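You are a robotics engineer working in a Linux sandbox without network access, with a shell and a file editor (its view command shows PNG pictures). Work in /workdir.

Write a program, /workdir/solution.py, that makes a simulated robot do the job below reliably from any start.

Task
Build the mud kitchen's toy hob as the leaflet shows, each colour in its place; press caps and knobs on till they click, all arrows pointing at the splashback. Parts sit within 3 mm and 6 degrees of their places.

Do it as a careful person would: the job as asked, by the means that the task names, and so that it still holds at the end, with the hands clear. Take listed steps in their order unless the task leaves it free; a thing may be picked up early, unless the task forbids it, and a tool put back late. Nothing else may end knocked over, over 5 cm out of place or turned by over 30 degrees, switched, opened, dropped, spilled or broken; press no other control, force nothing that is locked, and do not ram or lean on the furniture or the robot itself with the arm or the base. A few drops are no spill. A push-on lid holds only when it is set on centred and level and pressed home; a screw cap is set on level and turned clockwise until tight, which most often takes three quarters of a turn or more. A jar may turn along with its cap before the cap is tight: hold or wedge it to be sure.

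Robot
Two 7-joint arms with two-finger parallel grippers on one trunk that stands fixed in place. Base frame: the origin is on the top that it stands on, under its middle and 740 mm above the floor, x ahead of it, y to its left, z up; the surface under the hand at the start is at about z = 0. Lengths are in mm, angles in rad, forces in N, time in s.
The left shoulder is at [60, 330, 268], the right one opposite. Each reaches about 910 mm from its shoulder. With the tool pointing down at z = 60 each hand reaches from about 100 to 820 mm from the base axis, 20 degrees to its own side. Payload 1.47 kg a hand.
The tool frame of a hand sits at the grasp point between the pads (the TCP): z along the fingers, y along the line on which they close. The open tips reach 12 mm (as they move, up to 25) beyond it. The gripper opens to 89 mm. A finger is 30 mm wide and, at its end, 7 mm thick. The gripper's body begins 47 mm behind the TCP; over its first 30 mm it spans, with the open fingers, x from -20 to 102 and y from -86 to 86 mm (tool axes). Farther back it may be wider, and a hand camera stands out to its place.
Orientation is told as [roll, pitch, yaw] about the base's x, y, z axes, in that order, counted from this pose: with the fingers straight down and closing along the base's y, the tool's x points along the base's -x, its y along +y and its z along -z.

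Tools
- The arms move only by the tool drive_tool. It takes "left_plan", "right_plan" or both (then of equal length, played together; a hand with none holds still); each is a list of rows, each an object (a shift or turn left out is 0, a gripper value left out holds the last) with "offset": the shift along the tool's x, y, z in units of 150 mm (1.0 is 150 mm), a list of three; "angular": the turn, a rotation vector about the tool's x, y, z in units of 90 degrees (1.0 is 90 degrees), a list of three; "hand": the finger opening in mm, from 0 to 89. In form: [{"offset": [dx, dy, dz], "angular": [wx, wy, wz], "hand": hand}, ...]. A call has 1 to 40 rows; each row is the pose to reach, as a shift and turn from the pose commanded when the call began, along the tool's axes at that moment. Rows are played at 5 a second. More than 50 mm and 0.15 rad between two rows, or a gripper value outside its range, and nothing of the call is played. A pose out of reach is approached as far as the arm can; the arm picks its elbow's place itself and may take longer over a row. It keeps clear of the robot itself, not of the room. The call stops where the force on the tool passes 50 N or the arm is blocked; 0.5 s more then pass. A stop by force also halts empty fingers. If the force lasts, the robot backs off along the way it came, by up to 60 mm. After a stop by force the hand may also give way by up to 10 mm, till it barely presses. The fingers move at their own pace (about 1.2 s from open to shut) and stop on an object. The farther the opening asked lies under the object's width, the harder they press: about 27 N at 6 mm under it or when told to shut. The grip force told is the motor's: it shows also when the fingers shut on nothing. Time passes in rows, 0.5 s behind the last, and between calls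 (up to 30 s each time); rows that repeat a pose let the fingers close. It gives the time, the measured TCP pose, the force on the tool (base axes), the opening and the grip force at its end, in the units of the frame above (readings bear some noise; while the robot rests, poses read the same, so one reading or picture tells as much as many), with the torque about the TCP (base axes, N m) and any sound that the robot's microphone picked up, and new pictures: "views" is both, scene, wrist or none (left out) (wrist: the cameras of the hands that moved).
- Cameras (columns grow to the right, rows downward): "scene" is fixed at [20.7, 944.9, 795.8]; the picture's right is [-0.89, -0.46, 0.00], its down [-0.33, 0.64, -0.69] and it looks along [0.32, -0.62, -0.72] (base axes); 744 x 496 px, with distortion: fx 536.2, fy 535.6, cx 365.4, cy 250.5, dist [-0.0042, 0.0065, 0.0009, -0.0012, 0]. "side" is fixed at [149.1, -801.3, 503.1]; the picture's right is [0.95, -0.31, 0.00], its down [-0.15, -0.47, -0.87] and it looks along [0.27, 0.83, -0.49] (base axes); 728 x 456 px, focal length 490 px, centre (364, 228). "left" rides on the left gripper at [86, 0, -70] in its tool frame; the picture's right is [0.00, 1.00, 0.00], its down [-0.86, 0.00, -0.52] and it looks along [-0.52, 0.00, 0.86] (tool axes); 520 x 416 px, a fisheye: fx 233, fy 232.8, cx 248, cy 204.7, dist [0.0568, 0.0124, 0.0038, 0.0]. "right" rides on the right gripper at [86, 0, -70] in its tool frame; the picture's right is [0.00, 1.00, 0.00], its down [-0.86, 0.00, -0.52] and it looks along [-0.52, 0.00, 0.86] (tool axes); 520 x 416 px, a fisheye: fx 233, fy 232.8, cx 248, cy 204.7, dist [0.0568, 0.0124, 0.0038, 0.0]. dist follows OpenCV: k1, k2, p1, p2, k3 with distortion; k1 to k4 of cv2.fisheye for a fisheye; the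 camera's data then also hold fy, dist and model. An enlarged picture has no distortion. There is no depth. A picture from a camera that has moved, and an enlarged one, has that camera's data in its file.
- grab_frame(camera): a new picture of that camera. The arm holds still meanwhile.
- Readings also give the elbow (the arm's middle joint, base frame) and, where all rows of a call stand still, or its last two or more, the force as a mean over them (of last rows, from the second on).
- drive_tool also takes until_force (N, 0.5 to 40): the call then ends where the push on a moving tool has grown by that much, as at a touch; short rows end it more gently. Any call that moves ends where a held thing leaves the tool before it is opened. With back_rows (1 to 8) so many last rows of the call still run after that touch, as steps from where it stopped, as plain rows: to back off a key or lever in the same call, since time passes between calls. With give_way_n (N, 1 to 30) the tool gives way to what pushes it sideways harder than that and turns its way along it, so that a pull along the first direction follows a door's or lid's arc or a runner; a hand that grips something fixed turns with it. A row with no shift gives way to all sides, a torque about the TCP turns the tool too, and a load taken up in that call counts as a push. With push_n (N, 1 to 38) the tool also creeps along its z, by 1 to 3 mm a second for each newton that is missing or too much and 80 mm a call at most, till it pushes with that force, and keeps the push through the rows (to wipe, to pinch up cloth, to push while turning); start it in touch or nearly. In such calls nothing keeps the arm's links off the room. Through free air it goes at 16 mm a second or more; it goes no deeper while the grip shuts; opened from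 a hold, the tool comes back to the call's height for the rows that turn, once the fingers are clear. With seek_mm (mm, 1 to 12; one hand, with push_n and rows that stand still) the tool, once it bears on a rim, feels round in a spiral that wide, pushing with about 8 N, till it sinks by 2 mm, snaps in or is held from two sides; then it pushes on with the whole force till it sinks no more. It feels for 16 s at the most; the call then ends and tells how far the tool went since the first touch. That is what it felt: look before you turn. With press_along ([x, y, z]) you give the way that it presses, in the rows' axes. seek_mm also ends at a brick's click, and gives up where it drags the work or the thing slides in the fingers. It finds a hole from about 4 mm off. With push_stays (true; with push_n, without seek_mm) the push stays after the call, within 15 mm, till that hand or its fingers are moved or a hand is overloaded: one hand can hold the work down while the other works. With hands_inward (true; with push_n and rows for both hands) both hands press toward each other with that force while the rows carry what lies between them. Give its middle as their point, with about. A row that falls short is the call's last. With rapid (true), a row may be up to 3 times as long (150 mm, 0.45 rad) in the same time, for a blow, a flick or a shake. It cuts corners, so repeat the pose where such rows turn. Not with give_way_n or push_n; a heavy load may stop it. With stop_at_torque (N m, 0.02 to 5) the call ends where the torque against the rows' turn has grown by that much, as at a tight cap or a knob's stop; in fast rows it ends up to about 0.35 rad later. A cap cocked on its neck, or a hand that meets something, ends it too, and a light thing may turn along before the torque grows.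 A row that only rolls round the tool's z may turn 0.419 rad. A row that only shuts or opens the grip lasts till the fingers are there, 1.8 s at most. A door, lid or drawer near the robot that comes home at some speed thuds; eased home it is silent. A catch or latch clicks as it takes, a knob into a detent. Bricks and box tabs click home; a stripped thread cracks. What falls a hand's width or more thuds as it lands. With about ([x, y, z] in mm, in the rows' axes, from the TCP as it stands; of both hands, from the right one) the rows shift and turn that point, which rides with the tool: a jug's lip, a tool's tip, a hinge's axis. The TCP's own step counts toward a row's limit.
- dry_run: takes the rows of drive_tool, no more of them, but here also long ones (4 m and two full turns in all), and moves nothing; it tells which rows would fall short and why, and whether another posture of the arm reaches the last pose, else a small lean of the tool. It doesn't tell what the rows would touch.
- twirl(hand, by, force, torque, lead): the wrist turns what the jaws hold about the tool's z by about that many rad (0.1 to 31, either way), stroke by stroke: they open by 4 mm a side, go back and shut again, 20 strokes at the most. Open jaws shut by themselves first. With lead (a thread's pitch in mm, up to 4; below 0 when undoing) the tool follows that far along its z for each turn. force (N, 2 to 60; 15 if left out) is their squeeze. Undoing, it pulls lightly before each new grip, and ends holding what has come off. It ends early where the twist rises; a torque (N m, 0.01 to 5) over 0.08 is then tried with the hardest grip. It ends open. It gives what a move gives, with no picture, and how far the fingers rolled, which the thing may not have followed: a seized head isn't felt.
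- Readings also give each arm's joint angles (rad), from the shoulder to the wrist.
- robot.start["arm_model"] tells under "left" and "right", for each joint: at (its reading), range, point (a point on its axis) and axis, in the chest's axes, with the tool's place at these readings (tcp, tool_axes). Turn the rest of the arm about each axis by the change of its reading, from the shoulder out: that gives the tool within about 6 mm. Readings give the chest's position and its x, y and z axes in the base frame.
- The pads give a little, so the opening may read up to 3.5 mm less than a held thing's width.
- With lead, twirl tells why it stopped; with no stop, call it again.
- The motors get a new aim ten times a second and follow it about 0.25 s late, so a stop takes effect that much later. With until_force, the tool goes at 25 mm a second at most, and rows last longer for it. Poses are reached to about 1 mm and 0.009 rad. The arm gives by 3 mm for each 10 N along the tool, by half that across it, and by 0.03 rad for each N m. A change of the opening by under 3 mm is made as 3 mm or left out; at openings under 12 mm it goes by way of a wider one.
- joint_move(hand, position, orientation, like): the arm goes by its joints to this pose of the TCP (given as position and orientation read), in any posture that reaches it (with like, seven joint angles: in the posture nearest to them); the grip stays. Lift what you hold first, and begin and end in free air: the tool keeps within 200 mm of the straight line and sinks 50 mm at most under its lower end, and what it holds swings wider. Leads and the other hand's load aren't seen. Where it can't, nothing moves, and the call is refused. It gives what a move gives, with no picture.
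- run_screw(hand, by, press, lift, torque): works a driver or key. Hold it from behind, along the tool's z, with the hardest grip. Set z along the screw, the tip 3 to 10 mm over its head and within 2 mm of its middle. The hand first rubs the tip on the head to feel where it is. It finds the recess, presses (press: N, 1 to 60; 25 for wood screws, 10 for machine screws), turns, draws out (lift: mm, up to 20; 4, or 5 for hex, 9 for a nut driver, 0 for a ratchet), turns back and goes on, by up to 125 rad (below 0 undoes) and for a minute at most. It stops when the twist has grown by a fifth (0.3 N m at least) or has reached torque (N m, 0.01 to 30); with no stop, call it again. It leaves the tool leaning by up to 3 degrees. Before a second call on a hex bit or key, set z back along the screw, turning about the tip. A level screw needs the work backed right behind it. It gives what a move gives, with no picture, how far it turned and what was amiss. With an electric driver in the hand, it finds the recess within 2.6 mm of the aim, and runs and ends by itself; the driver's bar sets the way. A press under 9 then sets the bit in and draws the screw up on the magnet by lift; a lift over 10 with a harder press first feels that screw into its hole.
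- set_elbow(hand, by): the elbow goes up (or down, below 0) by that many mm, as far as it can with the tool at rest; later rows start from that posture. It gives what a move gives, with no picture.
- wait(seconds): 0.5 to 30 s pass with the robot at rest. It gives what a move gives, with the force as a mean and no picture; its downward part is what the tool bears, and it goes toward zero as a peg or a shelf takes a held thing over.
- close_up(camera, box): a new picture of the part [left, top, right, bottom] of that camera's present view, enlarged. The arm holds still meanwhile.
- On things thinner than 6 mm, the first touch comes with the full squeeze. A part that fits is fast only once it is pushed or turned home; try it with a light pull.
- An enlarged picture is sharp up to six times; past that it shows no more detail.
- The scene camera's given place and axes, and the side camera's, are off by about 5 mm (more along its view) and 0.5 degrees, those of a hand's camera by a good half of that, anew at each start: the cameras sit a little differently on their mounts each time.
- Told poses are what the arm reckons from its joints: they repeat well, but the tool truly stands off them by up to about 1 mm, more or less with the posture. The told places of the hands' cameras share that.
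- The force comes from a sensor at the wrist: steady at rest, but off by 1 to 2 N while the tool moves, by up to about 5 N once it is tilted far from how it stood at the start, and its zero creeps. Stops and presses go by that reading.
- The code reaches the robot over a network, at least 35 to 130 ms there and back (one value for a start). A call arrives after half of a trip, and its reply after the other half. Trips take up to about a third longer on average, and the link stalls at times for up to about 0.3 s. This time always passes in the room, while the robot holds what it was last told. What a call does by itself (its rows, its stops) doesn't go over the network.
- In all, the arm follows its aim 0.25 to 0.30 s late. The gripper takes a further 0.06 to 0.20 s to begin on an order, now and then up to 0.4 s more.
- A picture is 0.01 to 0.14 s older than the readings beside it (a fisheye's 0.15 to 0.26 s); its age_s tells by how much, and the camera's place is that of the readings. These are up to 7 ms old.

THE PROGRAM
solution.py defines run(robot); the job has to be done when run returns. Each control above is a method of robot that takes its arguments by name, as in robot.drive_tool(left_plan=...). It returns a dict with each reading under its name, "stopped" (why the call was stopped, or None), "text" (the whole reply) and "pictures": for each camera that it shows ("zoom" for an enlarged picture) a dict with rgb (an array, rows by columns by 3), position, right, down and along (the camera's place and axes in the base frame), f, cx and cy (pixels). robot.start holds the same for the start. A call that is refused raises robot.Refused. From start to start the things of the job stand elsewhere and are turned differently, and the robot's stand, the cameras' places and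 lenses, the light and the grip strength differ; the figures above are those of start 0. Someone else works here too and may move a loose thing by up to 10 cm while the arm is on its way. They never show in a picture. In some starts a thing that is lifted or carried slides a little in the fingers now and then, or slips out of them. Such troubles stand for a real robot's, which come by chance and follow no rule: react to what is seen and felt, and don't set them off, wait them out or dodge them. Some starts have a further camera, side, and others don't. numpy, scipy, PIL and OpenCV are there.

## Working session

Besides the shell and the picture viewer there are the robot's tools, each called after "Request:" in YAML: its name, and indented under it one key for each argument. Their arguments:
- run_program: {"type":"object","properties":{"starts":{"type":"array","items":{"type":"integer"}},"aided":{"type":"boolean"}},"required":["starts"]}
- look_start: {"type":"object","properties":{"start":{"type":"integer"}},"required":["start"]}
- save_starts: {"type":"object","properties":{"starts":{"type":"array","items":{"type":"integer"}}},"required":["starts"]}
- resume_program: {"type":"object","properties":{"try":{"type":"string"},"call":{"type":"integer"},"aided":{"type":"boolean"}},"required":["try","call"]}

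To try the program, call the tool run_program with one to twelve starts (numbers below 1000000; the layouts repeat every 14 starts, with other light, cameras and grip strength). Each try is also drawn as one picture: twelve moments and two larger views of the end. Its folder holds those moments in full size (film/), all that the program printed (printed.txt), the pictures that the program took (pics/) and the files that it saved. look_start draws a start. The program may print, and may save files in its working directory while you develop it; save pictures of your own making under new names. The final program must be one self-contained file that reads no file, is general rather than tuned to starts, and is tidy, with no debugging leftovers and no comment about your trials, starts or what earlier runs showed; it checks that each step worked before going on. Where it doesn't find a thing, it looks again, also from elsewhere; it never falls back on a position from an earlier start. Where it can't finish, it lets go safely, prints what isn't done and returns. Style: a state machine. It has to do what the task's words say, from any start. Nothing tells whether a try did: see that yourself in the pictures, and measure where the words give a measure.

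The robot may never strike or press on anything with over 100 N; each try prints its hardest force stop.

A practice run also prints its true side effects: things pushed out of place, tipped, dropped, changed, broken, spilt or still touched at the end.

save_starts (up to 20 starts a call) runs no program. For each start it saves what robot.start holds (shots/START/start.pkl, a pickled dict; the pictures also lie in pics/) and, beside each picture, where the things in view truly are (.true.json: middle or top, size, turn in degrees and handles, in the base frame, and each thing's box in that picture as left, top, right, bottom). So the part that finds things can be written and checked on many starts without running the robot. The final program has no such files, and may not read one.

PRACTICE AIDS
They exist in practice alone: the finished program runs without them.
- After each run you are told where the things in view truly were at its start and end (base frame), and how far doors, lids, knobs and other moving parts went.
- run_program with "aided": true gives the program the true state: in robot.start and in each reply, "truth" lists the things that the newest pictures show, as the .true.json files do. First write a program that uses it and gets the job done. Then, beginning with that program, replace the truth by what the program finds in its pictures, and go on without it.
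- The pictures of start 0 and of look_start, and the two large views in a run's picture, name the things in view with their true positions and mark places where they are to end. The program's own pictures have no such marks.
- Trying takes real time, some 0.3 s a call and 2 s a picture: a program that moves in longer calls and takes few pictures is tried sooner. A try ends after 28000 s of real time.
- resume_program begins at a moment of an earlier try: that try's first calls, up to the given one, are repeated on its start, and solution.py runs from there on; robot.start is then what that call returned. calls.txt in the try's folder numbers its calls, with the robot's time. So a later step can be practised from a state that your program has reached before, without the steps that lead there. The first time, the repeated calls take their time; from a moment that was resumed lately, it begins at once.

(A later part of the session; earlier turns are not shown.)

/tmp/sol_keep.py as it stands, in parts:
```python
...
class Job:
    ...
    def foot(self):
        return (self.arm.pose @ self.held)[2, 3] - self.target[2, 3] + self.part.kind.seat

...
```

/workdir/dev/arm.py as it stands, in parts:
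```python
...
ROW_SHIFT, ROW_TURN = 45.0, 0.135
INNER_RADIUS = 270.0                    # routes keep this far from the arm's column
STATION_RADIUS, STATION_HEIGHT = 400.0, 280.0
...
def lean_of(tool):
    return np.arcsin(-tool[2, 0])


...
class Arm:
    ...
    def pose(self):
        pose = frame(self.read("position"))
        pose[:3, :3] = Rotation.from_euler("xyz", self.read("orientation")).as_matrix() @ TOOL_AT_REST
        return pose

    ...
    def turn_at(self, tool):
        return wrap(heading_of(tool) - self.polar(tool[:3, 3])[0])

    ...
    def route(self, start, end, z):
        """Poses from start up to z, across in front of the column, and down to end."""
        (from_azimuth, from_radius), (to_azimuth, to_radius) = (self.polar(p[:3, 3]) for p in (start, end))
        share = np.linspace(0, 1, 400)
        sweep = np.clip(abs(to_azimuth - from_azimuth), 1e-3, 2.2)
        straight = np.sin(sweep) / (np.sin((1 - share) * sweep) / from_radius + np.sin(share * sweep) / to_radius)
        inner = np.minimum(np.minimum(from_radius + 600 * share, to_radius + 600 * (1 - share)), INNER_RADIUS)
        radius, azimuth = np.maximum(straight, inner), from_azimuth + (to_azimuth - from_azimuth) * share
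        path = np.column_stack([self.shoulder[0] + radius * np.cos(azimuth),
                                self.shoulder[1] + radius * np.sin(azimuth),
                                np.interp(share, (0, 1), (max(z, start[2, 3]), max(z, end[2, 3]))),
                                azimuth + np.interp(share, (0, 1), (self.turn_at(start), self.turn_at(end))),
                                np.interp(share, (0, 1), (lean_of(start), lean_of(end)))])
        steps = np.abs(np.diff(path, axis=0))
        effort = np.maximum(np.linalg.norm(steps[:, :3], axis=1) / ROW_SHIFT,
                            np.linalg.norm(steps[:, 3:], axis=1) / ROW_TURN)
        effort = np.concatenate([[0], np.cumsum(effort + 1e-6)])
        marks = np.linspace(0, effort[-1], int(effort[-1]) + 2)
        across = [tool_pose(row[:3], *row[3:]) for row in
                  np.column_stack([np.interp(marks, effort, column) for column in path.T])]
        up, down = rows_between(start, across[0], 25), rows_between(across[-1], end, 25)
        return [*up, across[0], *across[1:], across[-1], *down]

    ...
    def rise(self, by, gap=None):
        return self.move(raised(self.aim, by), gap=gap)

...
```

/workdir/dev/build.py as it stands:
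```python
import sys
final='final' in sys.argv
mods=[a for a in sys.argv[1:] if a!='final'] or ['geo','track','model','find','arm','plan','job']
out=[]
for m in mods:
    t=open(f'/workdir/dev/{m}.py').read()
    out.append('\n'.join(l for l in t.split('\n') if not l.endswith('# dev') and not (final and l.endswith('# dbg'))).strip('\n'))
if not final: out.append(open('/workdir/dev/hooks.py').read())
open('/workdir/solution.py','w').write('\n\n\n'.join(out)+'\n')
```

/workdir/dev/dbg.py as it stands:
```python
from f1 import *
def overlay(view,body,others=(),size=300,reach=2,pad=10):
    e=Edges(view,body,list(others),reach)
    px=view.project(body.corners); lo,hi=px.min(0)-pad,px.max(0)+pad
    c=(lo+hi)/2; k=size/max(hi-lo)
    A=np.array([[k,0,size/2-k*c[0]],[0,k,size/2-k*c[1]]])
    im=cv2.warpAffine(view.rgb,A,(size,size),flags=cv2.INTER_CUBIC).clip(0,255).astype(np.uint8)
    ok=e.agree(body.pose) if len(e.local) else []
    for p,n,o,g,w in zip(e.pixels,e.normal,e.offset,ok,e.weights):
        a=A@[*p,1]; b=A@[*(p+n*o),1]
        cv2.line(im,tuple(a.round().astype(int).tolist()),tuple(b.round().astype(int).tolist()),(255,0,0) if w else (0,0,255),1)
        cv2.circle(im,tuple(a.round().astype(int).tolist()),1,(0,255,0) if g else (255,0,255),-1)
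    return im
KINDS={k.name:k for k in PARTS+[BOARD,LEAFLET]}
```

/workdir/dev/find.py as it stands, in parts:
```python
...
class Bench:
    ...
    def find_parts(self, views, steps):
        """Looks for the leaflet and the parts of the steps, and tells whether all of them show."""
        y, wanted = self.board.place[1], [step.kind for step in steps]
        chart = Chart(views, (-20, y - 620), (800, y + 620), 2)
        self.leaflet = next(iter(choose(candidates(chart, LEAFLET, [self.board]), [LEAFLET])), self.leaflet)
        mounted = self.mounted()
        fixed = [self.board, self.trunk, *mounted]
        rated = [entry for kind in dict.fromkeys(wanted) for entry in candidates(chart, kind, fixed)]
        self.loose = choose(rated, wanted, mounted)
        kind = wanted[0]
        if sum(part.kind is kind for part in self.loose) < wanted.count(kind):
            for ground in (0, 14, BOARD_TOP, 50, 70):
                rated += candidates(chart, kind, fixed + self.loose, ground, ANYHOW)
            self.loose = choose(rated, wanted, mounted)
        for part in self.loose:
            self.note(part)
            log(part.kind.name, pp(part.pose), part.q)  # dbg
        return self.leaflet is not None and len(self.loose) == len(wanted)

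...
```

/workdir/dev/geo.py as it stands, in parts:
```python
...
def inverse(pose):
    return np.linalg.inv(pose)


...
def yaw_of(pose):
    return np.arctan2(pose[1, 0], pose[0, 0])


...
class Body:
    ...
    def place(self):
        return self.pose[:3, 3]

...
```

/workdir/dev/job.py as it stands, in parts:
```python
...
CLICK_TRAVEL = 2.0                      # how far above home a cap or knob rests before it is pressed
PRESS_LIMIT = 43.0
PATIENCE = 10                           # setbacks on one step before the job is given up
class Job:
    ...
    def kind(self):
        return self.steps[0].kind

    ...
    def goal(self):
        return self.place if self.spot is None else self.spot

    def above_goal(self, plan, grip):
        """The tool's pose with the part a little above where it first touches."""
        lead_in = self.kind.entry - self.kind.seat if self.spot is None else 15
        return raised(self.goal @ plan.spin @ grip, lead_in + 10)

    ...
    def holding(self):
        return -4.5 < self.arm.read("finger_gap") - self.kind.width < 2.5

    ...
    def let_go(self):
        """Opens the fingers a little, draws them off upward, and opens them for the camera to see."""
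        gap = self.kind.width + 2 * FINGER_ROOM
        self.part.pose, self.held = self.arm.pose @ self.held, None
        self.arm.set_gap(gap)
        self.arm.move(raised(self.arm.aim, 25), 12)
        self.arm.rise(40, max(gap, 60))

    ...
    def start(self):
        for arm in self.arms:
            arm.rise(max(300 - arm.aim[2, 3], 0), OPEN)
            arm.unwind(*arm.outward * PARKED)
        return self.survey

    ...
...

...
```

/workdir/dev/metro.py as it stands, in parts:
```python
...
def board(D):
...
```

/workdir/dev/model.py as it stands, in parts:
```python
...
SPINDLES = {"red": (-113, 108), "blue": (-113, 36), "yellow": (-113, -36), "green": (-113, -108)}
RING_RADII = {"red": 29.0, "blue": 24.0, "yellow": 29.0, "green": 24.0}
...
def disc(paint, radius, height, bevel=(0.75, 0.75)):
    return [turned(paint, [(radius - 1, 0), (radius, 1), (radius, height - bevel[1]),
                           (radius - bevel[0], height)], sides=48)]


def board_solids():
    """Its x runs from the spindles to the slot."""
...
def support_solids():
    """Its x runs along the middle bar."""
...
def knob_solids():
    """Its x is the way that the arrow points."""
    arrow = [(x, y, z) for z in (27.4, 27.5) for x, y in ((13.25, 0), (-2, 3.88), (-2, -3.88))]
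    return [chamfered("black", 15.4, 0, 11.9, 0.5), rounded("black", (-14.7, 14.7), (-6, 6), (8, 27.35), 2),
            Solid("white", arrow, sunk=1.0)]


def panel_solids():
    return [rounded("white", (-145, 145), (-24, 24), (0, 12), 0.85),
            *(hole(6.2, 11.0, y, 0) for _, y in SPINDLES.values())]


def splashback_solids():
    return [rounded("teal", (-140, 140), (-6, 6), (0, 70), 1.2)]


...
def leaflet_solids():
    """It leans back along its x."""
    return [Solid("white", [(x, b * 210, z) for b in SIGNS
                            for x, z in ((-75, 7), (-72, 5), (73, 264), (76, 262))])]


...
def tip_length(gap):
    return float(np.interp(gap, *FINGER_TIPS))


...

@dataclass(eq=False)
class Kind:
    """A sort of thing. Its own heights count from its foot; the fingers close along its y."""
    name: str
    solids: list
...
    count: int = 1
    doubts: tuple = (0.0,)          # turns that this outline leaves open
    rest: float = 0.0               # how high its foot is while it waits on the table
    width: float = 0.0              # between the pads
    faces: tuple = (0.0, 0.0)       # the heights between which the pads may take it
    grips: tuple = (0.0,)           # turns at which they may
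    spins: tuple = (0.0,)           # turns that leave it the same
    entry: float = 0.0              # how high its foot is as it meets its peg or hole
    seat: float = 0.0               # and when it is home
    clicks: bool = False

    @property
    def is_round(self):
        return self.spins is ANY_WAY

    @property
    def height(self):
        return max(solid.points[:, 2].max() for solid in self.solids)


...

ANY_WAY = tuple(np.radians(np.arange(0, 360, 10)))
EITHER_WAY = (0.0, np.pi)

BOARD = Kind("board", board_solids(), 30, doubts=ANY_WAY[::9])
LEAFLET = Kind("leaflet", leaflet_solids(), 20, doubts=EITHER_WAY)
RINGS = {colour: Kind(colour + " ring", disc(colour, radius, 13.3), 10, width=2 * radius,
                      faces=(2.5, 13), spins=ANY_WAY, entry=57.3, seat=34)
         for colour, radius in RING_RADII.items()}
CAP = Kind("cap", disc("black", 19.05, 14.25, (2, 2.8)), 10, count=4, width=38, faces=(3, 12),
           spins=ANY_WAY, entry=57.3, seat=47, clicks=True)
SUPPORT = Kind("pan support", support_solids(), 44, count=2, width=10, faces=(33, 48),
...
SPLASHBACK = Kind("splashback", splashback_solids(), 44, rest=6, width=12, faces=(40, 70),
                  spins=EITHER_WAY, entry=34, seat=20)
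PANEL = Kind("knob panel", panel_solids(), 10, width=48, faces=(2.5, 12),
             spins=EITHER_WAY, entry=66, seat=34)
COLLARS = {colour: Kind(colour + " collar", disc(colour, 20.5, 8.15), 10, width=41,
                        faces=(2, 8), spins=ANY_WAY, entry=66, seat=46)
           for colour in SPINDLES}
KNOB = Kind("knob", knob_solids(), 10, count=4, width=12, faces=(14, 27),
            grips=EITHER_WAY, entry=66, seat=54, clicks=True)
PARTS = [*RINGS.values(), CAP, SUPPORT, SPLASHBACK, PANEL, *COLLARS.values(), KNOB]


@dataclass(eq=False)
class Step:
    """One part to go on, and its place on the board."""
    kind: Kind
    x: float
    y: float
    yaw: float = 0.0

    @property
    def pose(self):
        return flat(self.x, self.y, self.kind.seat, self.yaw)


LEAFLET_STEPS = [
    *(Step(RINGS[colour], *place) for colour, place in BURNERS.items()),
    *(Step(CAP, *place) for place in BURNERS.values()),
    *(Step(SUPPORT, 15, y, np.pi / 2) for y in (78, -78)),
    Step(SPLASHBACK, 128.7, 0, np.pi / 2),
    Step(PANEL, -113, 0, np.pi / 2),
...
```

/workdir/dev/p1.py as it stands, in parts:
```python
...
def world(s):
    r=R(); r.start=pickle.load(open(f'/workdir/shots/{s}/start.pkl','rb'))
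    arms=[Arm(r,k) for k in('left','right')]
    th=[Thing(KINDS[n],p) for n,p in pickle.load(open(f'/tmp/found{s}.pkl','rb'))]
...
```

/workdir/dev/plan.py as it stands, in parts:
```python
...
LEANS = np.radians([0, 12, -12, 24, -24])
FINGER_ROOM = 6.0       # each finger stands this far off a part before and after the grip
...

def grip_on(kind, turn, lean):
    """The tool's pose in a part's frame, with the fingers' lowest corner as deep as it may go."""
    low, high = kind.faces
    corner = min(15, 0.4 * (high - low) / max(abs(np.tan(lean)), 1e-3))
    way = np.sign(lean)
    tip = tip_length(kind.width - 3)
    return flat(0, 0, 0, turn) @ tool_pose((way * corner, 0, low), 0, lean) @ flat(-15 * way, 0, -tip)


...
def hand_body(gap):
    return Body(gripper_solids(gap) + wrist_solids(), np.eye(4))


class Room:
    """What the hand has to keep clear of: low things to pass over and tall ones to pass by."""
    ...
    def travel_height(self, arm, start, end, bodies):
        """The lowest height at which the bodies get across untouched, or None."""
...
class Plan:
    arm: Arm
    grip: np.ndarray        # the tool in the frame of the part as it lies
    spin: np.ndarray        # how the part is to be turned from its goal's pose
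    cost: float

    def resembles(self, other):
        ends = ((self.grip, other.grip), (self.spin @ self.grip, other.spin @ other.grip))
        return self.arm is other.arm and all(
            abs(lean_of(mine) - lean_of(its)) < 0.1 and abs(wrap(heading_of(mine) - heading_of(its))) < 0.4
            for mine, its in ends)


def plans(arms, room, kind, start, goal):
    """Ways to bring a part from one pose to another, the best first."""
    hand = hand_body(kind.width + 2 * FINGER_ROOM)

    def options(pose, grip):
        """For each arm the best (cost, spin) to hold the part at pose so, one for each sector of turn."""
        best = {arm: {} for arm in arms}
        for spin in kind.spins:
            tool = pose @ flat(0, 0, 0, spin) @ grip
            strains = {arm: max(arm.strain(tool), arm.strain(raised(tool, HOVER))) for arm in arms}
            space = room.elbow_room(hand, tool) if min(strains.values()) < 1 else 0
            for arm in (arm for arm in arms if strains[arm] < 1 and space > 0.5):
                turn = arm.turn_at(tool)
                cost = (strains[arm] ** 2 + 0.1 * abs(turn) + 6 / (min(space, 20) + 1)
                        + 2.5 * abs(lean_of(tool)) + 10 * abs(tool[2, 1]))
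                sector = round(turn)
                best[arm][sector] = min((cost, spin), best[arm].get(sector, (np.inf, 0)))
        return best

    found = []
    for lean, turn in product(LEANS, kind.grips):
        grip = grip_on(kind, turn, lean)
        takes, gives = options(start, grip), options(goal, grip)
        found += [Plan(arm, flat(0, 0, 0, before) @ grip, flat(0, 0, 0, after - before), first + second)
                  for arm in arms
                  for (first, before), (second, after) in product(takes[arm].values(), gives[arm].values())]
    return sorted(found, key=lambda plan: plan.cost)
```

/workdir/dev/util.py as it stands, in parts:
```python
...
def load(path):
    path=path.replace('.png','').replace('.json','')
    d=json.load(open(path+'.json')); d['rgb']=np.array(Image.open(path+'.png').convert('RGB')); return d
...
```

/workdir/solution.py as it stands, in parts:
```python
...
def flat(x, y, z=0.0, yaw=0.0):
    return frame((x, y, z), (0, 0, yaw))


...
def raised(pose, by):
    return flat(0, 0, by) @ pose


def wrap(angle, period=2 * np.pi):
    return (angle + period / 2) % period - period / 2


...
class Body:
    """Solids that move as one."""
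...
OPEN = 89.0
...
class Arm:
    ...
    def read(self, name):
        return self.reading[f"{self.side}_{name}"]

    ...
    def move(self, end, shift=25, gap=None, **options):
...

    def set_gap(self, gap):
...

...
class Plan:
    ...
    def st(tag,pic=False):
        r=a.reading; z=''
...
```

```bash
            for arm in sorted(self.arms, key=lambda arm: arm is not self.arm):
                views[arm] += self.tour(arm, azimuths, turn)
            everything = sum(views.values(), [])
            if not self.bench.find_board(everything):
                continue
            for arm in self.arms[::-1]:
                if arm.mount is None and not self.calibrate(arm):
                    return self.setback("the board isn't where it was seen", self.survey)
                for view in views[arm]:
                    view.pose = view.told @ arm.mount
            if self.bench.find_parts(everything, self.steps):
                break
        pickle.dump([(t.kind.name, t.pose) for t in (self.bench.board, self.bench.leaflet, *self.bench.loose) if t], open('found%d.pkl' % len(self.steps), 'wb'))  # dbg
        return self.choose_part

    # ------------------------------------------------------------ taking a part

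    def choose_part(self):
        """Like parts go to like places in the same order from left to right."""
        board = self.bench.board
        parts = sorted((part for part in self.bench.loose if part.kind is self.kind), key=lambda part: part.place[1])
        if not parts:
            self.setbacks += PATIENCE // 2
            return self.setback("not found", self.survey)
        rank = sum((board.pose @ step.pose)[1, 3] < self.place[1, 3] for step in self.steps if step.kind is self.kind)
        self.part, self.spot, self.ruled_out = parts[min(rank, len(parts) - 1)], None, []
        log('#####', self.kind.name, pp(self.part.pose))  # dbg
        return self.approach

    def carrying_height(self, arm, start, end, held):
        bodies = [hand_body(self.kind.width), Body(self.kind.solids, held)]
        return Room(self.bench, self.part).travel_height(arm, start, end, bodies)

    def way_in(self, plan):
        """The height at which the empty hand gets to the part, if the whole plan can be played."""
        arm, take, give = plan.arm, self.part.pose @ plan.grip, self.above_goal(plan, plan.grip)
        carrying = self.carrying_height(arm, take, give, inverse(plan.grip))
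        if carrying is None:
            return None
        self.use(arm, arm.polar(take[:3, 3])[0], arm.turn_at(take))
        hover = raised(take, HOVER)
        empty = Room(self.bench).travel_height(arm, arm.aim, hover, [hand_body(OPEN)])
        if empty is not None and arm.reaches([*arm.route(arm.aim, hover, empty), take],
                                             [*arm.route(take, give, carrying), self.goal @ plan.spin @ plan.grip]):
            return empty
        return None

    def approach(self):
        options = plans(self.arms, Room(self.bench, self.part), self.kind, self.part.pose, self.goal)
        for _ in range(40):
            options = [plan for plan in options if not any(map(plan.resembles, self.ruled_out))]
            if not options:
                break
            self.plan = min(options, key=lambda plan: plan.cost + 0.4 * (plan.arm is not self.arm))
            z = self.way_in(self.plan)
            if z is not None:
                take = self.part.pose @ self.plan.grip
                log('plan', self.arm.side, 'lean', np.degrees(lean_of(take)), 'turns', np.degrees(self.arm.turn_at(take)), np.degrees(self.arm.turn_at(self.goal @ self.plan.spin @ self.plan.grip)), self.plan.cost, len(self.ruled_out))  # dbg
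                if self.arm.travel(raised(take, HOVER), z, max(self.kind.width + 2 * FINGER_ROOM, 60)):
                    return self.sight_part
                self.ruled_out.append(self.plan)
                return self.setback("the hand didn't get there", self.survey)
            self.ruled_out.append(self.plan)
        return self.setback("no one grip brings it to its place", self.choose_spot)

    def choose_spot(self):
        """Finds a free spot where the part can be set down and taken anew."""
        room, kind, best = Room(self.bench, self.part), self.kind, (np.inf, None)
        spots = [spot for spot in self.bench.free_spots(self.part)
                 if all(np.linalg.norm(spot - pose[:2, 3]) > 50 for pose in (self.part.pose, self.goal))]
        for spot, yaw in product(spots[:36:3], (0,) if kind.is_round else np.arange(4) * np.pi / 2):
            pose = flat(*spot, 0, yaw)
            legs = [plans(self.arms, room, kind, *ends) for ends in ((self.part.pose, pose), (pose, self.place))]
            if all(legs):
                best = min(best, (legs[0][0].cost + legs[1][0].cost, pose), key=lambda entry: entry[0])
        self.spot, self.ruled_out = best[1], []
        log('spot', best[0], self.spot is not None and pp(self.spot))  # dbg
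        return self.approach if self.spot is not None else self.setback("no spot to set it down", self.survey)

    def sight_part(self):
        part, before = self.part, self.part.pose
        views = self.study()
        if self.kind is KNOB and tilt_of(before) < 0.1:
            read_arrow(part, views[1:])
        sigmas = np.array(ON_TABLE if part.place[2] == self.kind.rest else ANYHOW)
        sigmas[5] *= not self.kind.is_round
        rating = refit(part, views, self.bench.others(part), sigmas, sigmas)
        log('look', rating, pp(part.pose), pp(inverse(before) @ part.pose))  # dbg
        if rating < BORNE_OUT:
            return self.setback("not where it was seen", self.survey)
        self.bench.note(part)
        change = inverse(before) @ part.pose
        if np.linalg.norm(change[:3, 3]) > 5 or np.linalg.norm(rotvec_of(change)) > 0.15:
            return self.setback("it lies otherwise than it was seen", self.approach)
        return self.grasp

    def grasp(self):
        arm, part, kind = self.arm, self.part, self.kind
        take, gap = part.pose @ self.plan.grip, kind.width + 2 * FINGER_ROOM
        arm.move(raised(take, kind.height - kind.faces[0] + 15), 12, gap)
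        arm.move(take, 5, until_force=8)
        if np.linalg.norm(arm.pose[:3, 3] - take[:3, 3]) < 3:
            arm.set_gap(max(kind.width - 10, 0))
            if self.holding():
                self.held, self.origin = inverse(arm.pose) @ part.pose, part.pose
                self.bench.loose.remove(part)
                return self.bring
            arm.set_gap(max(gap, min(arm.read("finger_gap") + 2 * FINGER_ROOM, OPEN)))
        arm.move(raised(take, HOVER), 12)
        self.ruled_out.append(self.plan)
        return self.setback("the fingers didn't get round it", self.approach)

    # ------------------------------------------------------------ putting it on

    def bring(self):
        arm = self.arm
        above = self.above_goal(self.plan, inverse(self.held))
        z = self.carrying_height(arm, arm.aim, above, self.held) or STATION_HEIGHT
        arrived = (arm.move(raised(arm.aim, 15), 5)
                   and arm.travel(raised(above, max(z - above[2, 3], 0)), z)
                   and arm.move(above, 5, until_force=8))
        if not self.holding():
            return self.lose_part
        if not arrived:
            arm.rise(30)
            return self.setback("something is in the way", self.find_board)
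        return self.line_up if self.spot is None else self.set_down

    def lose_part(self):
        self.held = None
        return self.setback("it slipped out of the fingers", self.survey)

    def find_board(self):
        """Looks for the board from higher up, with the part still in the fingers."""
        arm = self.arm
        azimuth, radius = arm.polar(arm.aim[:3, 3])
        views = []
        for turn in SIGNS:
            arm.travel(arm.station(azimuth, np.clip(radius, 300, 550), 230, np.clip(arm.turn_at(arm.aim), -1.5, 1.5) + 0.8 * turn), 230)
            views.append(arm.look())
            views[-1].hand.append(Body([Solid("robot", solid.points) for solid in self.kind.solids], arm.pose @ self.held))
        if not self.holding():
            return self.lose_part
        return self.bring if self.bench.find_board(views) else self.setback("the board doesn't show", self.put_back)

    def line_up(self):
        """Sees how the part lies in the fingers and where its place is, in the same pictures."""
        arm, part = self.arm, self.part
        part.pose = arm.pose @ self.held
        views = arm.study(np.vstack([part.corners, self.place[:3, 3]])) if part.extent < 50 else [arm.look()]
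        axes = flat(*part.place, heading_of(arm.pose))
        before = part.pose  # dbg
        rating = refit(part, views, self.bench.others(), (3, 1, 1.5, 0.005, 0.03, 0.005),
                       (10, 1, 8, 0.01, 0.3, 0.01), axes)
        log('in hand', rating, pp(inverse(axes) @ part.pose @ inverse(before) @ axes))  # dbg
        if rating < BORNE_OUT:
            return self.setback("it doesn't show in the fingers", self.put_back)
        self.held = inverse(arm.pose) @ part.pose
        self.target = self.sight_place(views)
        if self.target is None:
            return self.setback("the board isn't where it was seen", self.find_board)
        if apart(self.target, part.pose) > 6 or tilt_of(part.pose) > 0.05:
            return self.setback("it isn't level over its place", self.bring)
        return self.seat

    def seat(self):
        """Lowers the part by touch, and feels about a little where it lands on a rim."""
        arm, kind = self.arm, self.kind
        arm.sounds.clear()
        height = kind.entry - kind.seat + 3
        for x, y, turn in NUDGES * (1 + 0.6 * min(self.misfits, 2)):
            home = self.target @ flat(x, y, 0, turn / self.part.extent) @ self.plan.spin @ inverse(self.held)
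            arm.move(raised(home, height), 5)
            arm.move(raised(home, -4), 2, until_force=5)
            height = arm.pose[2, 3] - home[2, 3]
            log('touch', height, pp(inverse(self.target @ self.plan.spin) @ arm.pose @ self.held))  # dbg
            if not self.holding():
                return self.lose_part
            if height < 2.5 + CLICK_TRAVEL * kind.clicks:
                return self.release
            height += 2
        self.misfits += 1
        return self.setback("it doesn't go down", self.bring if self.misfits % 3 else self.put_back)

    def release(self):
        self.let_go()
        return self.check

    def check(self):
        """Looks whether the part sits in its place."""
        part, kind = self.part, self.kind
        views = self.study()
        place = self.sight_place(views)
        spin = 0.1 * (not kind.is_round)
        rating = refit(part, views, self.bench.others(), (2, 2, 3, 0.02, 0.02, spin), (10, 10, 10, 0.2, 0.2, 3 * spin))
        if place is None or rating < BORNE_OUT:
            return self.setback("it doesn't show in its place", self.survey)
        off = inverse(place) @ part.pose
        log('check', rating, pp(off))  # dbg
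        askew = 0 if kind.is_round else min(abs(wrap(yaw_of(off) - spin)) for spin in kind.spins)
        proud = off[2, 3] - CLICK_TRAVEL * (kind.clicks and not self.clicked())
        if apart(place, part.pose) > 2.5 or abs(proud) > 2.5 or max(askew, tilt_of(off)) > np.radians(4):
            if self.presses or kind.clicks and self.clicked():
                self.doubts.append(f"a {kind.name} may not sit true")
                return self.next_step
            self.bench.loose.append(part)
            self.ruled_out = []
            return self.setback("it doesn't sit true", self.approach)
        if kind.clicks and not self.clicked():
            if self.presses < 2:
                return self.press
            self.doubts.append(f"a {kind.name} wasn't heard to click")
        return self.next_step

    def press(self):
        """Presses on the part with the shut fingers, harder and harder, till it clicks."""
        arm, looking = self.arm, self.arm.aim
        top = carry(self.part.pose, (0, 0, self.kind.height))
        tool = min((fingertips_on(top, heading_of(looking), lean) for lean in LEANS),
                   key=lambda tool: abs(lean_of(tool)) + (arm.strain(tool) > 0.9))
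        self.presses += 1
        arm.set_gap(0)
        arm.move(raised(tool, 8), 12)
        resting = np.array(arm.read("contact_force"))
        arm.move(raised(tool, -6), 2, until_force=4)
        touch = arm.aim
        for _ in range(16):
            force = arm.read("contact_force") - resting
            if self.clicked() or force[2] > PRESS_LIMIT:
                break
            arm.bear(frame((*0.15 * force[:2], -np.clip((PRESS_LIMIT - force[2]) / 3, 1, 4))) @ arm.aim)
        log('pressed', self.clicked(), force, arm.pose[2, 3] - touch[2, 3])  # dbg
        arm.bear(raised(touch, 10))
        arm.move(looking)
        arm.set_gap(60)
        return self.check

    def next_step(self):
        self.bench.done.append(self.steps.pop(0))
        self.setbacks = self.misfits = self.presses = 0
        return self.choose_part if self.steps else self.finish

    # ------------------------------------------------------------ putting it down

    def put_back(self):
        self.spot = self.origin @ inverse(self.plan.spin)
        above = self.above_goal(self.plan, inverse(self.held))
        z = self.carrying_height(self.arm, self.arm.aim, above, self.held) or STATION_HEIGHT
        self.arm.travel(raised(above, max(z - above[2, 3], 0)), z)
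        return self.set_down

    def set_down(self):
        arm = self.arm
        arm.move(raised(arm.aim, -(arm.pose @ self.held)[2, 3] - 6), 3, until_force=5)
        self.let_go()
        self.bench.loose.append(self.part)
        self.spot, self.ruled_out = None, []
        return self.approach if self.setbacks <= PATIENCE else self.finish

    def give_up(self):
        return self.finish if self.held is None else self.put_back

    def finish(self):
        if self.arm:
            self.arm.swing(*self.arm.outward * PARKED)
        left = self.doubts + [f"a {step.kind.name} isn't on" for step in self.steps]
        print("Not done: " + "; ".join(left) + "." if left else "The hob is built.")
        return None


def run(robot):
    Job(robot).run()
E
python3 - <<'E'
t=open('/workdir/dev/hooks.py').read()
t=t.replace("if sys._getframe(1).f_code.co_name != 'candidates':","who = sys._getframe(1).f_code.co_name\n    if who == 'refit': who = sys._getframe(2).f_code.co_name\n    if who != 'size_up':")
t=t.replace("who=sys._getframe(1).f_code.co_name,","who=who,")
open('/workdir/dev/hooks.py','w').write(t)
E
cat > p1.py <<'E'
from dbg import *
from plan import *
import pickle,time
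np.set_printoptions(legacy="1.25")
class R: pass
def world(s):
    r=R(); r.start=pickle.load(open(f'/workdir/shots/{s}/start.pkl','rb'))
    arms=[Arm(r,k) for k in('left','right')]
    th=[Thing(KINDS[n],p) for n,p in pickle.load(open(f'/tmp/found{s}.pkl','rb'))]
    b=Bench([a.shoulder for a in arms]); b.board,b.leaflet,b.loose=th[0],th[1],th[2:]
    for t in b.loose: b.note(t)
    return arms,b
if __name__=='__main__':
  for s in map(int,sys.argv[1:]):
    arms,B=world(s); t0=time.time(); out=[]; board=B.board
    for i,st in enumerate(LEAFLET_STEPS):
        goal=board.pose@st.pose
        c=sorted([t for t in B.loose if t.kind is st.kind],key=lambda t:t.place[1])
        rank=sum((board.pose@o.pose)[1,3]<goal[1,3] for o in LEAFLET_STEPS[i:] if o.kind is st.kind)
        part=c[min(rank,len(c)-1)]; B.loose.remove(part)
        room=Room(B)
        P=plans(arms,room,st.kind,part.pose,goal); z=None
        for k,p in enumerate(P[:30]):
            a,b=part.pose@p.grip,goal@p.spin@p.grip
            z=room.travel_height(p.arm,a,raised(b,st.kind.entry-st.kind.seat+10),[hand_body(st.kind.width),Body(st.kind.solids,inverse(p.grip))])
            if z: break
        if not z or p.cost>2.5 or k: out.append('%s:%s'%(st.kind.name[-8:],'NONE%s'%part.place[:2].round() if not z else '%s%d/%.1f/%d%s'%(p.arm.side[0],round(np.degrees(lean_of(p.grip))),p.cost,z,'*'*k)))
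        B.done.append(st)
    print(s,'%.0fs'%(time.time()-t0),' '.join(out))
E
ls /tmp/found*; python3 p1.py 0 3 5 8 10 11 12 13
```

```text
/tmp/found0.pkl
/tmp/found1.pkl
/tmp/found10.pkl
/tmp/found11.pkl
/tmp/found12.pkl
/tmp/found13.pkl
/tmp/found2.pkl
/tmp/found3.pkl
/tmp/found4.pkl
/tmp/found5.pkl
/tmp/found6.pkl
/tmp/found7.pkl
/tmp/found8.pkl
/tmp/found9.pkl
0 14s d collar:r12/3.1/116 e collar:l24/3.2/117
3 15s lashback:r12/3.0/155 d collar:r12/2.8/116 e collar:l24/3.1/117 w collar:l24/3.4/117
5 20s lue ring:l24/2.8/111 lashback:r-12/2.8/155 w collar:l12/2.5/116 knob:NONE[156. 385.] knob:NONE[ -14. -143.]
8 15s cap:l24/2.8/112 lashback:l-12/2.9/155 w collar:l12/2.7/116
10 14s cap:l24/2.8/112 d collar:l12/2.8/116 w collar:l24/3.5/117
11 14s 
12 14s cap:l24/2.8/112 lashback:r-12/2.8/205 w collar:l24/3.3/117
13 14s cap:l24/3.1/112 lashback:l-12/3.3/155 d collar:l24/3.3/117 knob:NONE[207. 372.]
```

```bash
cd /workdir/dev && python3 - <<'E'
t=open('model.py').read()
a,b=t.index('@dataclass(eq=False)\nclass Kind'),t.index('@dataclass(eq=False)\nclass Step')
t=t[:a]+'''ANY_WAY = tuple(np.radians(np.arange(0, 360, 10)))
EITHER_WAY = (0.0, np.pi)
BESIDE_BLADE = tuple(turn for turn in ANY_WAY if abs(wrap(turn, np.pi)) < 0.9)


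@dataclass
class Hold:
    """A way to take a part. Unturned, the fingers close along its y."""
    width: float
    faces: tuple                    # the heights between which the pads may lie
    turns: tuple = (0.0,)
    cost: float = 0.0


@dataclass(eq=False)
class Kind:
    """A sort of thing. Its own heights count from its foot."""
    name: str
    solids: list
    waist: float                    # height at which its outline is looked for
    holds: tuple = ()
    count: int = 1
    doubts: tuple = (0.0,)          # turns that its outline leaves open
    spins: tuple = (0.0,)           # turns that leave it the same
    rest: float = 0.0               # how high its foot is while it waits on the table,
    entry: float = 0.0              # as it meets its peg or hole,
    seat: float = 0.0               # and when it is home
    clicks: bool = False

    @property
    def is_round(self):
        return self.spins is ANY_WAY

    @property
    def height(self):
        return max(solid.points[:, 2].max() for solid in self.solids)


class Thing(Body):
    def __init__(self, kind, pose):
        super().__init__(kind.solids, pose)
        self.kind = kind


BOARD = Kind("board", board_solids(), 30, doubts=ANY_WAY[::9])
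LEAFLET = Kind("leaflet", leaflet_solids(), 20, doubts=EITHER_WAY)
RINGS = {colour: Kind(colour + " ring", disc(colour, radius, 13.3), 10, (Hold(2 * radius, (2.5, 13)),),
                      spins=ANY_WAY, entry=57.3, seat=34)
         for colour, radius in RING_RADII.items()}
CAP = Kind("cap", disc("black", 19.05, 14.25, (2, 2.8)), 10, (Hold(38, (3, 12)),),
           count=4, spins=ANY_WAY, entry=57.3, seat=47, clicks=True)
SUPPORT = Kind("pan support", support_solids(), 44, (Hold(10, (33, 48)),),
               count=2, spins=EITHER_WAY, entry=34, seat=24.5)
SPLASHBACK = Kind("splashback", splashback_solids(), 44, (Hold(12, (40, 70)),),
                  spins=EITHER_WAY, rest=6, entry=34, seat=20)
PANEL = Kind("knob panel", panel_solids(), 10, (Hold(48, (2.5, 12)),),
             spins=EITHER_WAY, entry=66, seat=34)
COLLARS = {colour: Kind(colour + " collar", disc(colour, 20.5, 8.15), 10, (Hold(41, (2.2, 8)),),
                        spins=ANY_WAY, entry=66, seat=46)
           for colour in SPINDLES}
KNOB = Kind("knob", knob_solids(), 10, (Hold(12, (14, 27), EITHER_WAY), Hold(31, (3, 12), BESIDE_BLADE, cost=2)),
            count=4, entry=66, seat=54, clicks=True)


'''+t[b:]
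open('model.py','w').write(t)

t=open('plan.py').read()
t=t.replace('def grip_on(kind, turn, lean):','def grip_on(hold, turn, lean):').replace('low, high = kind.faces','low, high = hold.faces').replace('tip = tip_length(kind.width - 3)','tip = tip_length(hold.width - 1)')
t=t.replace('''    arm: Arm
    grip''','''    arm: Arm
    width: float            # of the part between the pads
    grip''')
t=t.replace('''    def resembles(self, other):''','''    @property
    def opening(self):
        return self.width + 2 * FINGER_ROOM

    def resembles(self, other):''')
t=t.replace('return self.arm is other.arm and all(','return self.arm is other.arm and self.width == other.width and all(')
t=t.replace('''    hand = hand_body(kind.width + 2 * FINGER_ROOM)

    def options(pose, grip):''','''    def options(pose, grip, hand):''')
a=t.index('    found = []')
t=t[:a]+'''    found = []
    for hold in kind.holds:
        hand = hand_body(hold.width + 2 * FINGER_ROOM)
        for lean, turn in product(LEANS, hold.turns):
            grip = grip_on(hold, turn, lean)
            takes, gives = options(start, grip, hand), options(goal, grip, hand)
            found += [Plan(arm, hold.width, flat(0, 0, 0, before) @ grip, flat(0, 0, 0, after - before),
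                           hold.cost + first + second)
                      for arm in arms
                      for (first, before), (second, after) in product(takes[arm].values(), gives[arm].values())]
    return sorted(found, key=lambda plan: plan.cost)
'''
open('plan.py','w').write(t)

t=open('job.py').read()
t=t.replace('self.arm.read("finger_gap") - self.kind.width','self.arm.read("finger_gap") - self.plan.width')
t=t.replace('''        gap = self.kind.width + 2 * FINGER_ROOM
        self.part.pose, self.held = self.arm.pose @ self.held, None
        self.arm.set_gap(gap)
''','''        self.part.pose, self.held = self.arm.pose @ self.held, None
        self.arm.set_gap(self.plan.opening)
''').replace('self.arm.rise(40, max(gap, 60))','self.arm.rise(40, max(self.plan.opening, VIEWING_GAP))')
t=t.replace('''    def carrying_height(self, arm, start, end, held):
        bodies = [hand_body(self.kind.width), Body(self.kind.solids, held)]
        return Room(self.bench, self.part).travel_height(arm, start, end, bodies)''','''    def carrying_height(self, start, end, held):
        bodies = [hand_body(self.plan.width), Body(self.kind.solids, held)]
        return Room(self.bench, self.part).travel_height(self.plan.arm, start, end, bodies)''')
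t=t.replace('self.carrying_height(arm, ','self.carrying_height(').replace('self.carrying_height(self.arm, ','self.carrying_height(')
t=t.replace('max(self.kind.width + 2 * FINGER_ROOM, 60)','max(self.plan.opening, VIEWING_GAP)').replace('arm.set_gap(60)','arm.set_gap(VIEWING_GAP)')
t=t.replace('''        arm, part, kind = self.arm, self.part, self.kind
        take, gap = part.pose @ self.plan.grip, kind.width + 2 * FINGER_ROOM
        arm.move(raised(take, kind.height - kind.faces[0] + 15), 12, gap)
''','''        arm, part, plan = self.arm, self.part, self.plan
        take = part.pose @ plan.grip
        arm.move(raised(take, 45), 8, plan.opening)
''').replace('max(kind.width - 10, 0)','max(plan.width - 10, 0)').replace('arm.set_gap(max(gap, min(arm.read("finger_gap") + 2 * FINGER_ROOM, OPEN)))','arm.set_gap(np.clip(arm.read("finger_gap") + 2 * FINGER_ROOM, plan.opening, OPEN))')
t=t.replace('''PRESS_LIMIT =''','''VIEWING_GAP = 60.0
PRESS_LIMIT =''')
t=t.replace('''    def way_in(self, plan):
        """The height at which the empty hand gets to the part, if the whole plan can be played."""
''','''    def way_in(self):
        """The height at which the empty hand gets to the part, if the whole plan can be played."""
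        plan = self.plan
''').replace('self.way_in(self.plan)','self.way_in()')
t=t.replace('def above_goal(self, plan, grip):','def above_goal(self, grip):').replace('return raised(self.goal @ plan.spin @ grip, lead_in + 10)','return raised(self.goal @ self.plan.spin @ grip, lead_in + 10)').replace('self.above_goal(plan, ','self.above_goal(').replace('self.above_goal(self.plan, ','self.above_goal(')
open('job.py','w').write(t)
t=open('p1.py').read().replace('hand_body(st.kind.width)','hand_body(p.width)'); open('p1.py','w').write(t)
t=open('dbg.py').read().replace('for k in PARTS+[BOARD,LEAFLET]','for k in [s.kind for s in LEAFLET_STEPS]+[BOARD,LEAFLET]'); open('dbg.py','w').write(t)
E
python3 p1.py 5 13; python3 - <<'E'
import pickle,json,glob
print([(n,p[:2,3].round()) for n,p in pickle.load(open('/tmp/found5.pkl','rb')) if n=='knob'])
for f in glob.glob('/workdir/shots/5/pics/*.true.json'):
    print([(x['name'],x['centre']) for x in json.load(open(f))['things'] if 'knob' in x['name'] and 'collar' not in x['name'] or x['centre'][0]<150])
E
cd .. && python3 dev/build.py && python3 -m pyflakes solution.py 2>&1 | head
```

```text
5 35s lue ring:l24/2.8/110 lashback:r-12/2.8/155 w collar:l12/2.5/116 knob:l24/5.7/136 knob:NONE[ -14. -143.]
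13 16s cap:l24/3.1/112 lashback:l-12/3.3/155 d collar:l24/3.3/117 knob:NONE[207. 372.]
[('knob', array([ 160., -103.])), ('knob', array([234., 570.])), ('knob', array([156., 385.])), ('knob', array([ -14., -143.]))]
[('blue burner ring', [146.0, 235.0, 7.0]), ('green burner ring', [134.0, 85.0, 7.0]), ('white knob panel', [220.0, 721.0, 6.0]), ('red knob collar', [136.0, -21.0, 4.0]), ('blue knob collar', [100.0, 621.0, 4.0]), ('yellow knob collar', [43.0, 471.0, 4.0])]
[('blue burner ring', [146.0, 235.0, 7.0]), ('green burner ring', [134.0, 85.0, 7.0]), ('white knob panel', [220.0, 721.0, 6.0]), ('red knob collar', [136.0, -21.0, 4.0]), ('blue knob collar', [100.0, 621.0, 4.0]), ('yellow knob collar', [43.0, 471.0, 4.0])]
[('blue burner ring', [146.0, 235.0, 7.0]), ('green burner ring', [134.0, 85.0, 7.0]), ('white knob panel', [220.0, 721.0, 6.0]), ('red knob collar', [136.0, -21.0, 4.0]), ('blue knob collar', [100.0, 621.0, 4.0]), ('yellow knob collar', [43.0, 471.0, 4.0])]
[('blue burner ring', [146.0, 235.0, 7.0]), ('green burner ring', [134.0, 85.0, 7.0]), ('white knob panel', [220.0, 721.0, 6.0]), ('red knob collar', [136.0, -21.0, 4.0]), ('blue knob collar', [100.0, 621.0, 4.0]), ('yellow knob collar', [43.0, 471.0, 4.0])]
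python3.13: No module named pyflakes
```

```bash
cd /workdir/dev && sed -i '/^BESIDE_BLADE/d; s/BESIDE_BLADE/ANY_WAY/' model.py && python3 p1.py 13 && cd .. && python3 - <<'E'
import cv2,json,numpy as np
j=json.load(open('shots/5/pics/000_scene.json')); im=cv2.imread('shots/5/pics/000_scene.png')
R=np.array([j['right'],j['down'],j['along']])
for p in ([-14,-143,12],[160,-103,12],[156,385,12],[234,570,12]):
    l=R@(np.array(p)-j['position']); cv2.circle(im,(int(l[0]/l[2]*j['f']+j['cx']),int(l[1]/l[2]*j['f']+j['cy'])),16,(0,0,255),1)
cv2.imwrite('pics/a.png',im)
E
```

```text
13 18s cap:l24/3.1/112 lashback:l-12/3.3/155 d collar:l24/3.3/117 knob:NONE[207. 372.]
```

View /workdir/pics/a.png

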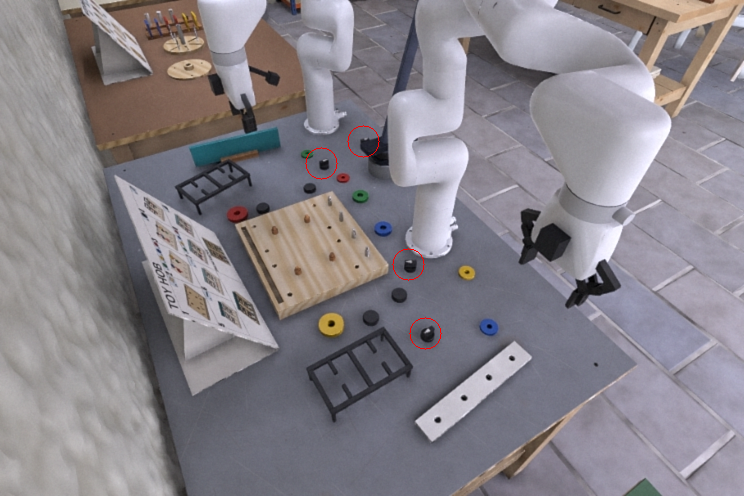

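```bash
cd /workdir/dev && python3 - <<'E'
import pickle,json,glob,numpy as np
s=pickle.load(open('/workdir/shots/5/start.pkl','rb'))
for k in('left','right'):
    m=s['arm_model'][k]; print(k,m['range'],m['axis'][:2],m['point'][:4],m['at'])
for l in range(14):
    T=json.load(open(f'/workdir/shots/{l}/pics/000_scene.true.json'))['things']
    F=pickle.load(open(f'/tmp/found{l}.pkl','rb'))
    P=[(x['name'][-6:],*map(int,x['centre'][:2])) for x in T]+[(n,*map(int,p[:2,3])) for n,p in F if n=='knob']
    print(l,len(T),len(F),sum(n=='knob' for n,p in F),[p for p in P if p[1]<110 or min(np.hypot(p[1]-60,abs(p[2])-330),np.hypot(p[1],p[2])+20)<160])
E
```

```text
left [[-3.05433, 3.05433], [-2.02458, 2.05949], [-3.05433, 3.05433], [-0.05236, 3.15905], [-3.05433, 3.05433], [-1.65806, 3.10669], [-3.05433, 3.05433]] [[0.0, 0.0, -1.0], [-0.9661, 0.258, 0.0]] [[60.0, 330.0, 0.0], [60.0, 330.0, 0.0], [40.2, 256.0, 282.8], [51.8, 305.3, 296.6]] [-1.30987, -0.26459, -0.02932, 2.03156, -0.00698, 1.37637, 1.80676]
right [[-3.05433, 3.05433], [-2.02458, 2.05949], [-3.05433, 3.05433], [-0.05236, 3.15905], [-3.05433, 3.05433], [-1.65806, 3.10669], [-3.05433, 3.05433]] [[0.0, 0.0, 1.0], [-0.5762, 0.8173, 0.0]] [[60.0, -330.0, 0.0], [60.0, -330.0, 0.0], [19.0, -358.9, 288.7], [58.9, -326.1, 297.7]] [0.61401, -0.17226, 0.07208, 2.11953, 0.01344, 1.1945, -2.46126]
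0 16 22 4 [('collar', 195, -345), ('collar', 92, 432), ('collar', 123, -59)]
1 16 13 2 [('collar', 85, -51), ('collar', 140, -276), ('er cap', 74, -248)]
2 16 17 3 [('r ring', 76, -135), ('knob', 204, 275), ('knob', 96, 95)]
3 16 22 4 [('collar', 112, -185), ('collar', 89, 217), ('collar', 166, 324)]
4 16 17 3 [('collar', 161, -358), ('collar', 102, 118), ('knob', 173, 407), ('knob', 122, 249)]
5 16 22 4 [('r ring', 146, 235), ('collar', 136, -21), ('collar', 100, 621), ('collar', 43, 471), ('knob', 156, 385), ('knob', -13, -142)]
6 16 12 2 [('r ring', 21, -87), ('r ring', 93, -190), ('er cap', 150, -409), ('knob', 97, -37)]
7 16 12 2 [('collar', 151, -407), ('er cap', 109, -105), ('er cap', 136, -468), ('knob', 127, 23)]
8 16 22 4 [('collar', 92, 608), ('collar', 207, 320), ('er cap', 104, 438)]
9 16 18 4 [('collar', 106, 196), ('collar', 182, -356)]
10 16 22 4 [('collar', 73, 233), ('er cap', 144, 414), ('er cap', 87, 75)]
11 16 22 4 [('collar', 99, 579), ('collar', 53, 100), ('er cap', 168, 409)]
12 16 22 4 [('collar', 185, 294), ('collar', 109, -110), ('er cap', 152, 406), ('er cap', 73, 79)]
13 16 22 4 [('collar', 95, -176), ('collar', 44, 516), ('er cap', 172, 286), ('er cap', 111, -18), ('knob', 206, 372)]
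```

```bash
cd /workdir/dev && python3 - <<'E'
t=open('arm.py').read()
t=t.replace('''        inner = np.minimum(np.minimum(from_radius + 600 * share, to_radius + 600 * (1 - share)), INNER_RADIUS)
        radius, azimuth = np.maximum(straight, inner), from_azimuth + (to_azimuth - from_azimuth) * share
''','''        azimuth = from_azimuth + (to_azimuth - from_azimuth) * share
        inner = np.minimum.reduce([from_radius + 600 * share, to_radius + 600 * (1 - share),
                                   np.interp(-self.outward * azimuth, *INNER_RADIUS)])
        radius = np.maximum(straight, inner)
''')
t=t.replace('INNER_RADIUS = 270.0                    # routes keep this far from the arm\'s column','INNER_RADIUS = ((1.0, 1.5), (270, 190))     # how far routes keep off the arm\'s column, by azimuth toward the mast')
open('arm.py','w').write(t)
t=open('find.py').read()
t=t.replace('(-20, y - 620)','(-110, y - 620)')
open('find.py','w').write(t)
E
cat > p2.py <<'E'
from p1 import *
np.set_printoptions(precision=1,suppress=True)
s=int(sys.argv[1]); xy=np.array(list(map(float,sys.argv[2:4])))
arms,B=world(s); part=min(B.loose,key=lambda t:np.linalg.norm(t.place[:2]-xy))
i=[k for k,st in enumerate(LEAFLET_STEPS) if st.kind is part.kind]
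B.done=LEAFLET_STEPS[:i[0]]; B.loose=[t for t in B.loose if t.kind not in [d.kind for d in B.done]]
room=Room(B,part); print(part.pose[:2,3],np.degrees(yaw_of(part.pose)),B.board.place)
for k in i:
    st=LEAFLET_STEPS[k]; goal=B.board.pose@st.pose; P=plans(arms,room,st.kind,part.pose,goal); o=[]
    for p in P[:12]:
        a,b=part.pose@p.grip,goal@p.spin@p.grip
        z=room.travel_height(p.arm,a,raised(b,st.kind.entry-st.kind.seat+10),[hand_body(p.width),Body(st.kind.solids,inverse(p.grip))])
        o.append('%s%d/%d/%d/%.1f/%s'%(p.arm.side[0],round(np.degrees(lean_of(a))),np.degrees(p.arm.turn_at(a)),np.degrees(p.arm.turn_at(b)),p.cost,z and int(z)))
    print(goal[:2,3],len(P),*o)
E
python3 p2.py 5 -14 -143; python3 p2.py 13 207 372
```

```text
[ -13.6 -142.5] -7.434336499893029 [356.1 208.    0. ]
[245.2 318.2] 9 l12/130/41/6.6/None l24/120/31/6.9/None l24/131/41/6.9/None l-12/-49/-138/7.5/None l24/141/51/7.7/None l-24/-38/-128/8.3/None l12/141/51/8.9/None l-12/-38/-128/9.1/None l-24/-28/-118/10.8/None
[243.8 246.2] 21 r12/-97/-53/5.5/None r12/-107/-62/5.5/167 r-12/72/117/5.5/None r-12/82/126/5.6/None r12/-87/-43/5.8/None r12/-77/-33/6.1/None r-12/92/136/6.1/None l12/130/62/6.3/None l-12/-49/-117/6.6/None r24/-107/-63/6.7/169 r-24/72/116/6.7/319 l24/120/52/6.7/None
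[242.4 174.2] 54 r0/61/108/2.2/None r0/-118/-71/2.2/176 l-12/92/40/3.4/None l12/-87/-139/3.6/None r0/51/98/4.3/None r0/61/108/4.3/None r0/41/88/4.3/None r0/-118/-71/4.3/165 r0/-108/-61/4.4/None r0/-128/-81/4.4/None r0/71/118/4.4/None r0/31/78/4.5/None
[241.  102.2] 85 r0/-118/-68/1.7/126 r0/61/111/1.7/None l-12/92/51/2.6/None l12/-87/-128/3.0/None r12/59/110/3.3/None r-12/-120/-69/3.3/None l-24/92/51/3.4/None l24/-87/-128/3.5/None r0/-118/-68/3.8/115 r0/-108/-58/3.8/115 r0/61/111/3.8/None r0/51/101/3.8/None
[206.7 372.4] -177.31709248971302 [385.1 251.    0. ]
[272.  358.9] 0
[272.1 286.9] 0
[272.1 214.9] 3 l12/6/-130/5.9/117 l12/15/-120/6.9/117 l12/-3/-140/7.3/117
[272.2 142.9] 7 l12/-13/-137/2.9/129 l12/6/-117/5.3/117 l12/-22/-147/6.2/117 l12/-13/-137/6.5/117 l12/-3/-127/6.6/117 l12/15/-107/6.7/117 l-12/137/11/7.3/117
```

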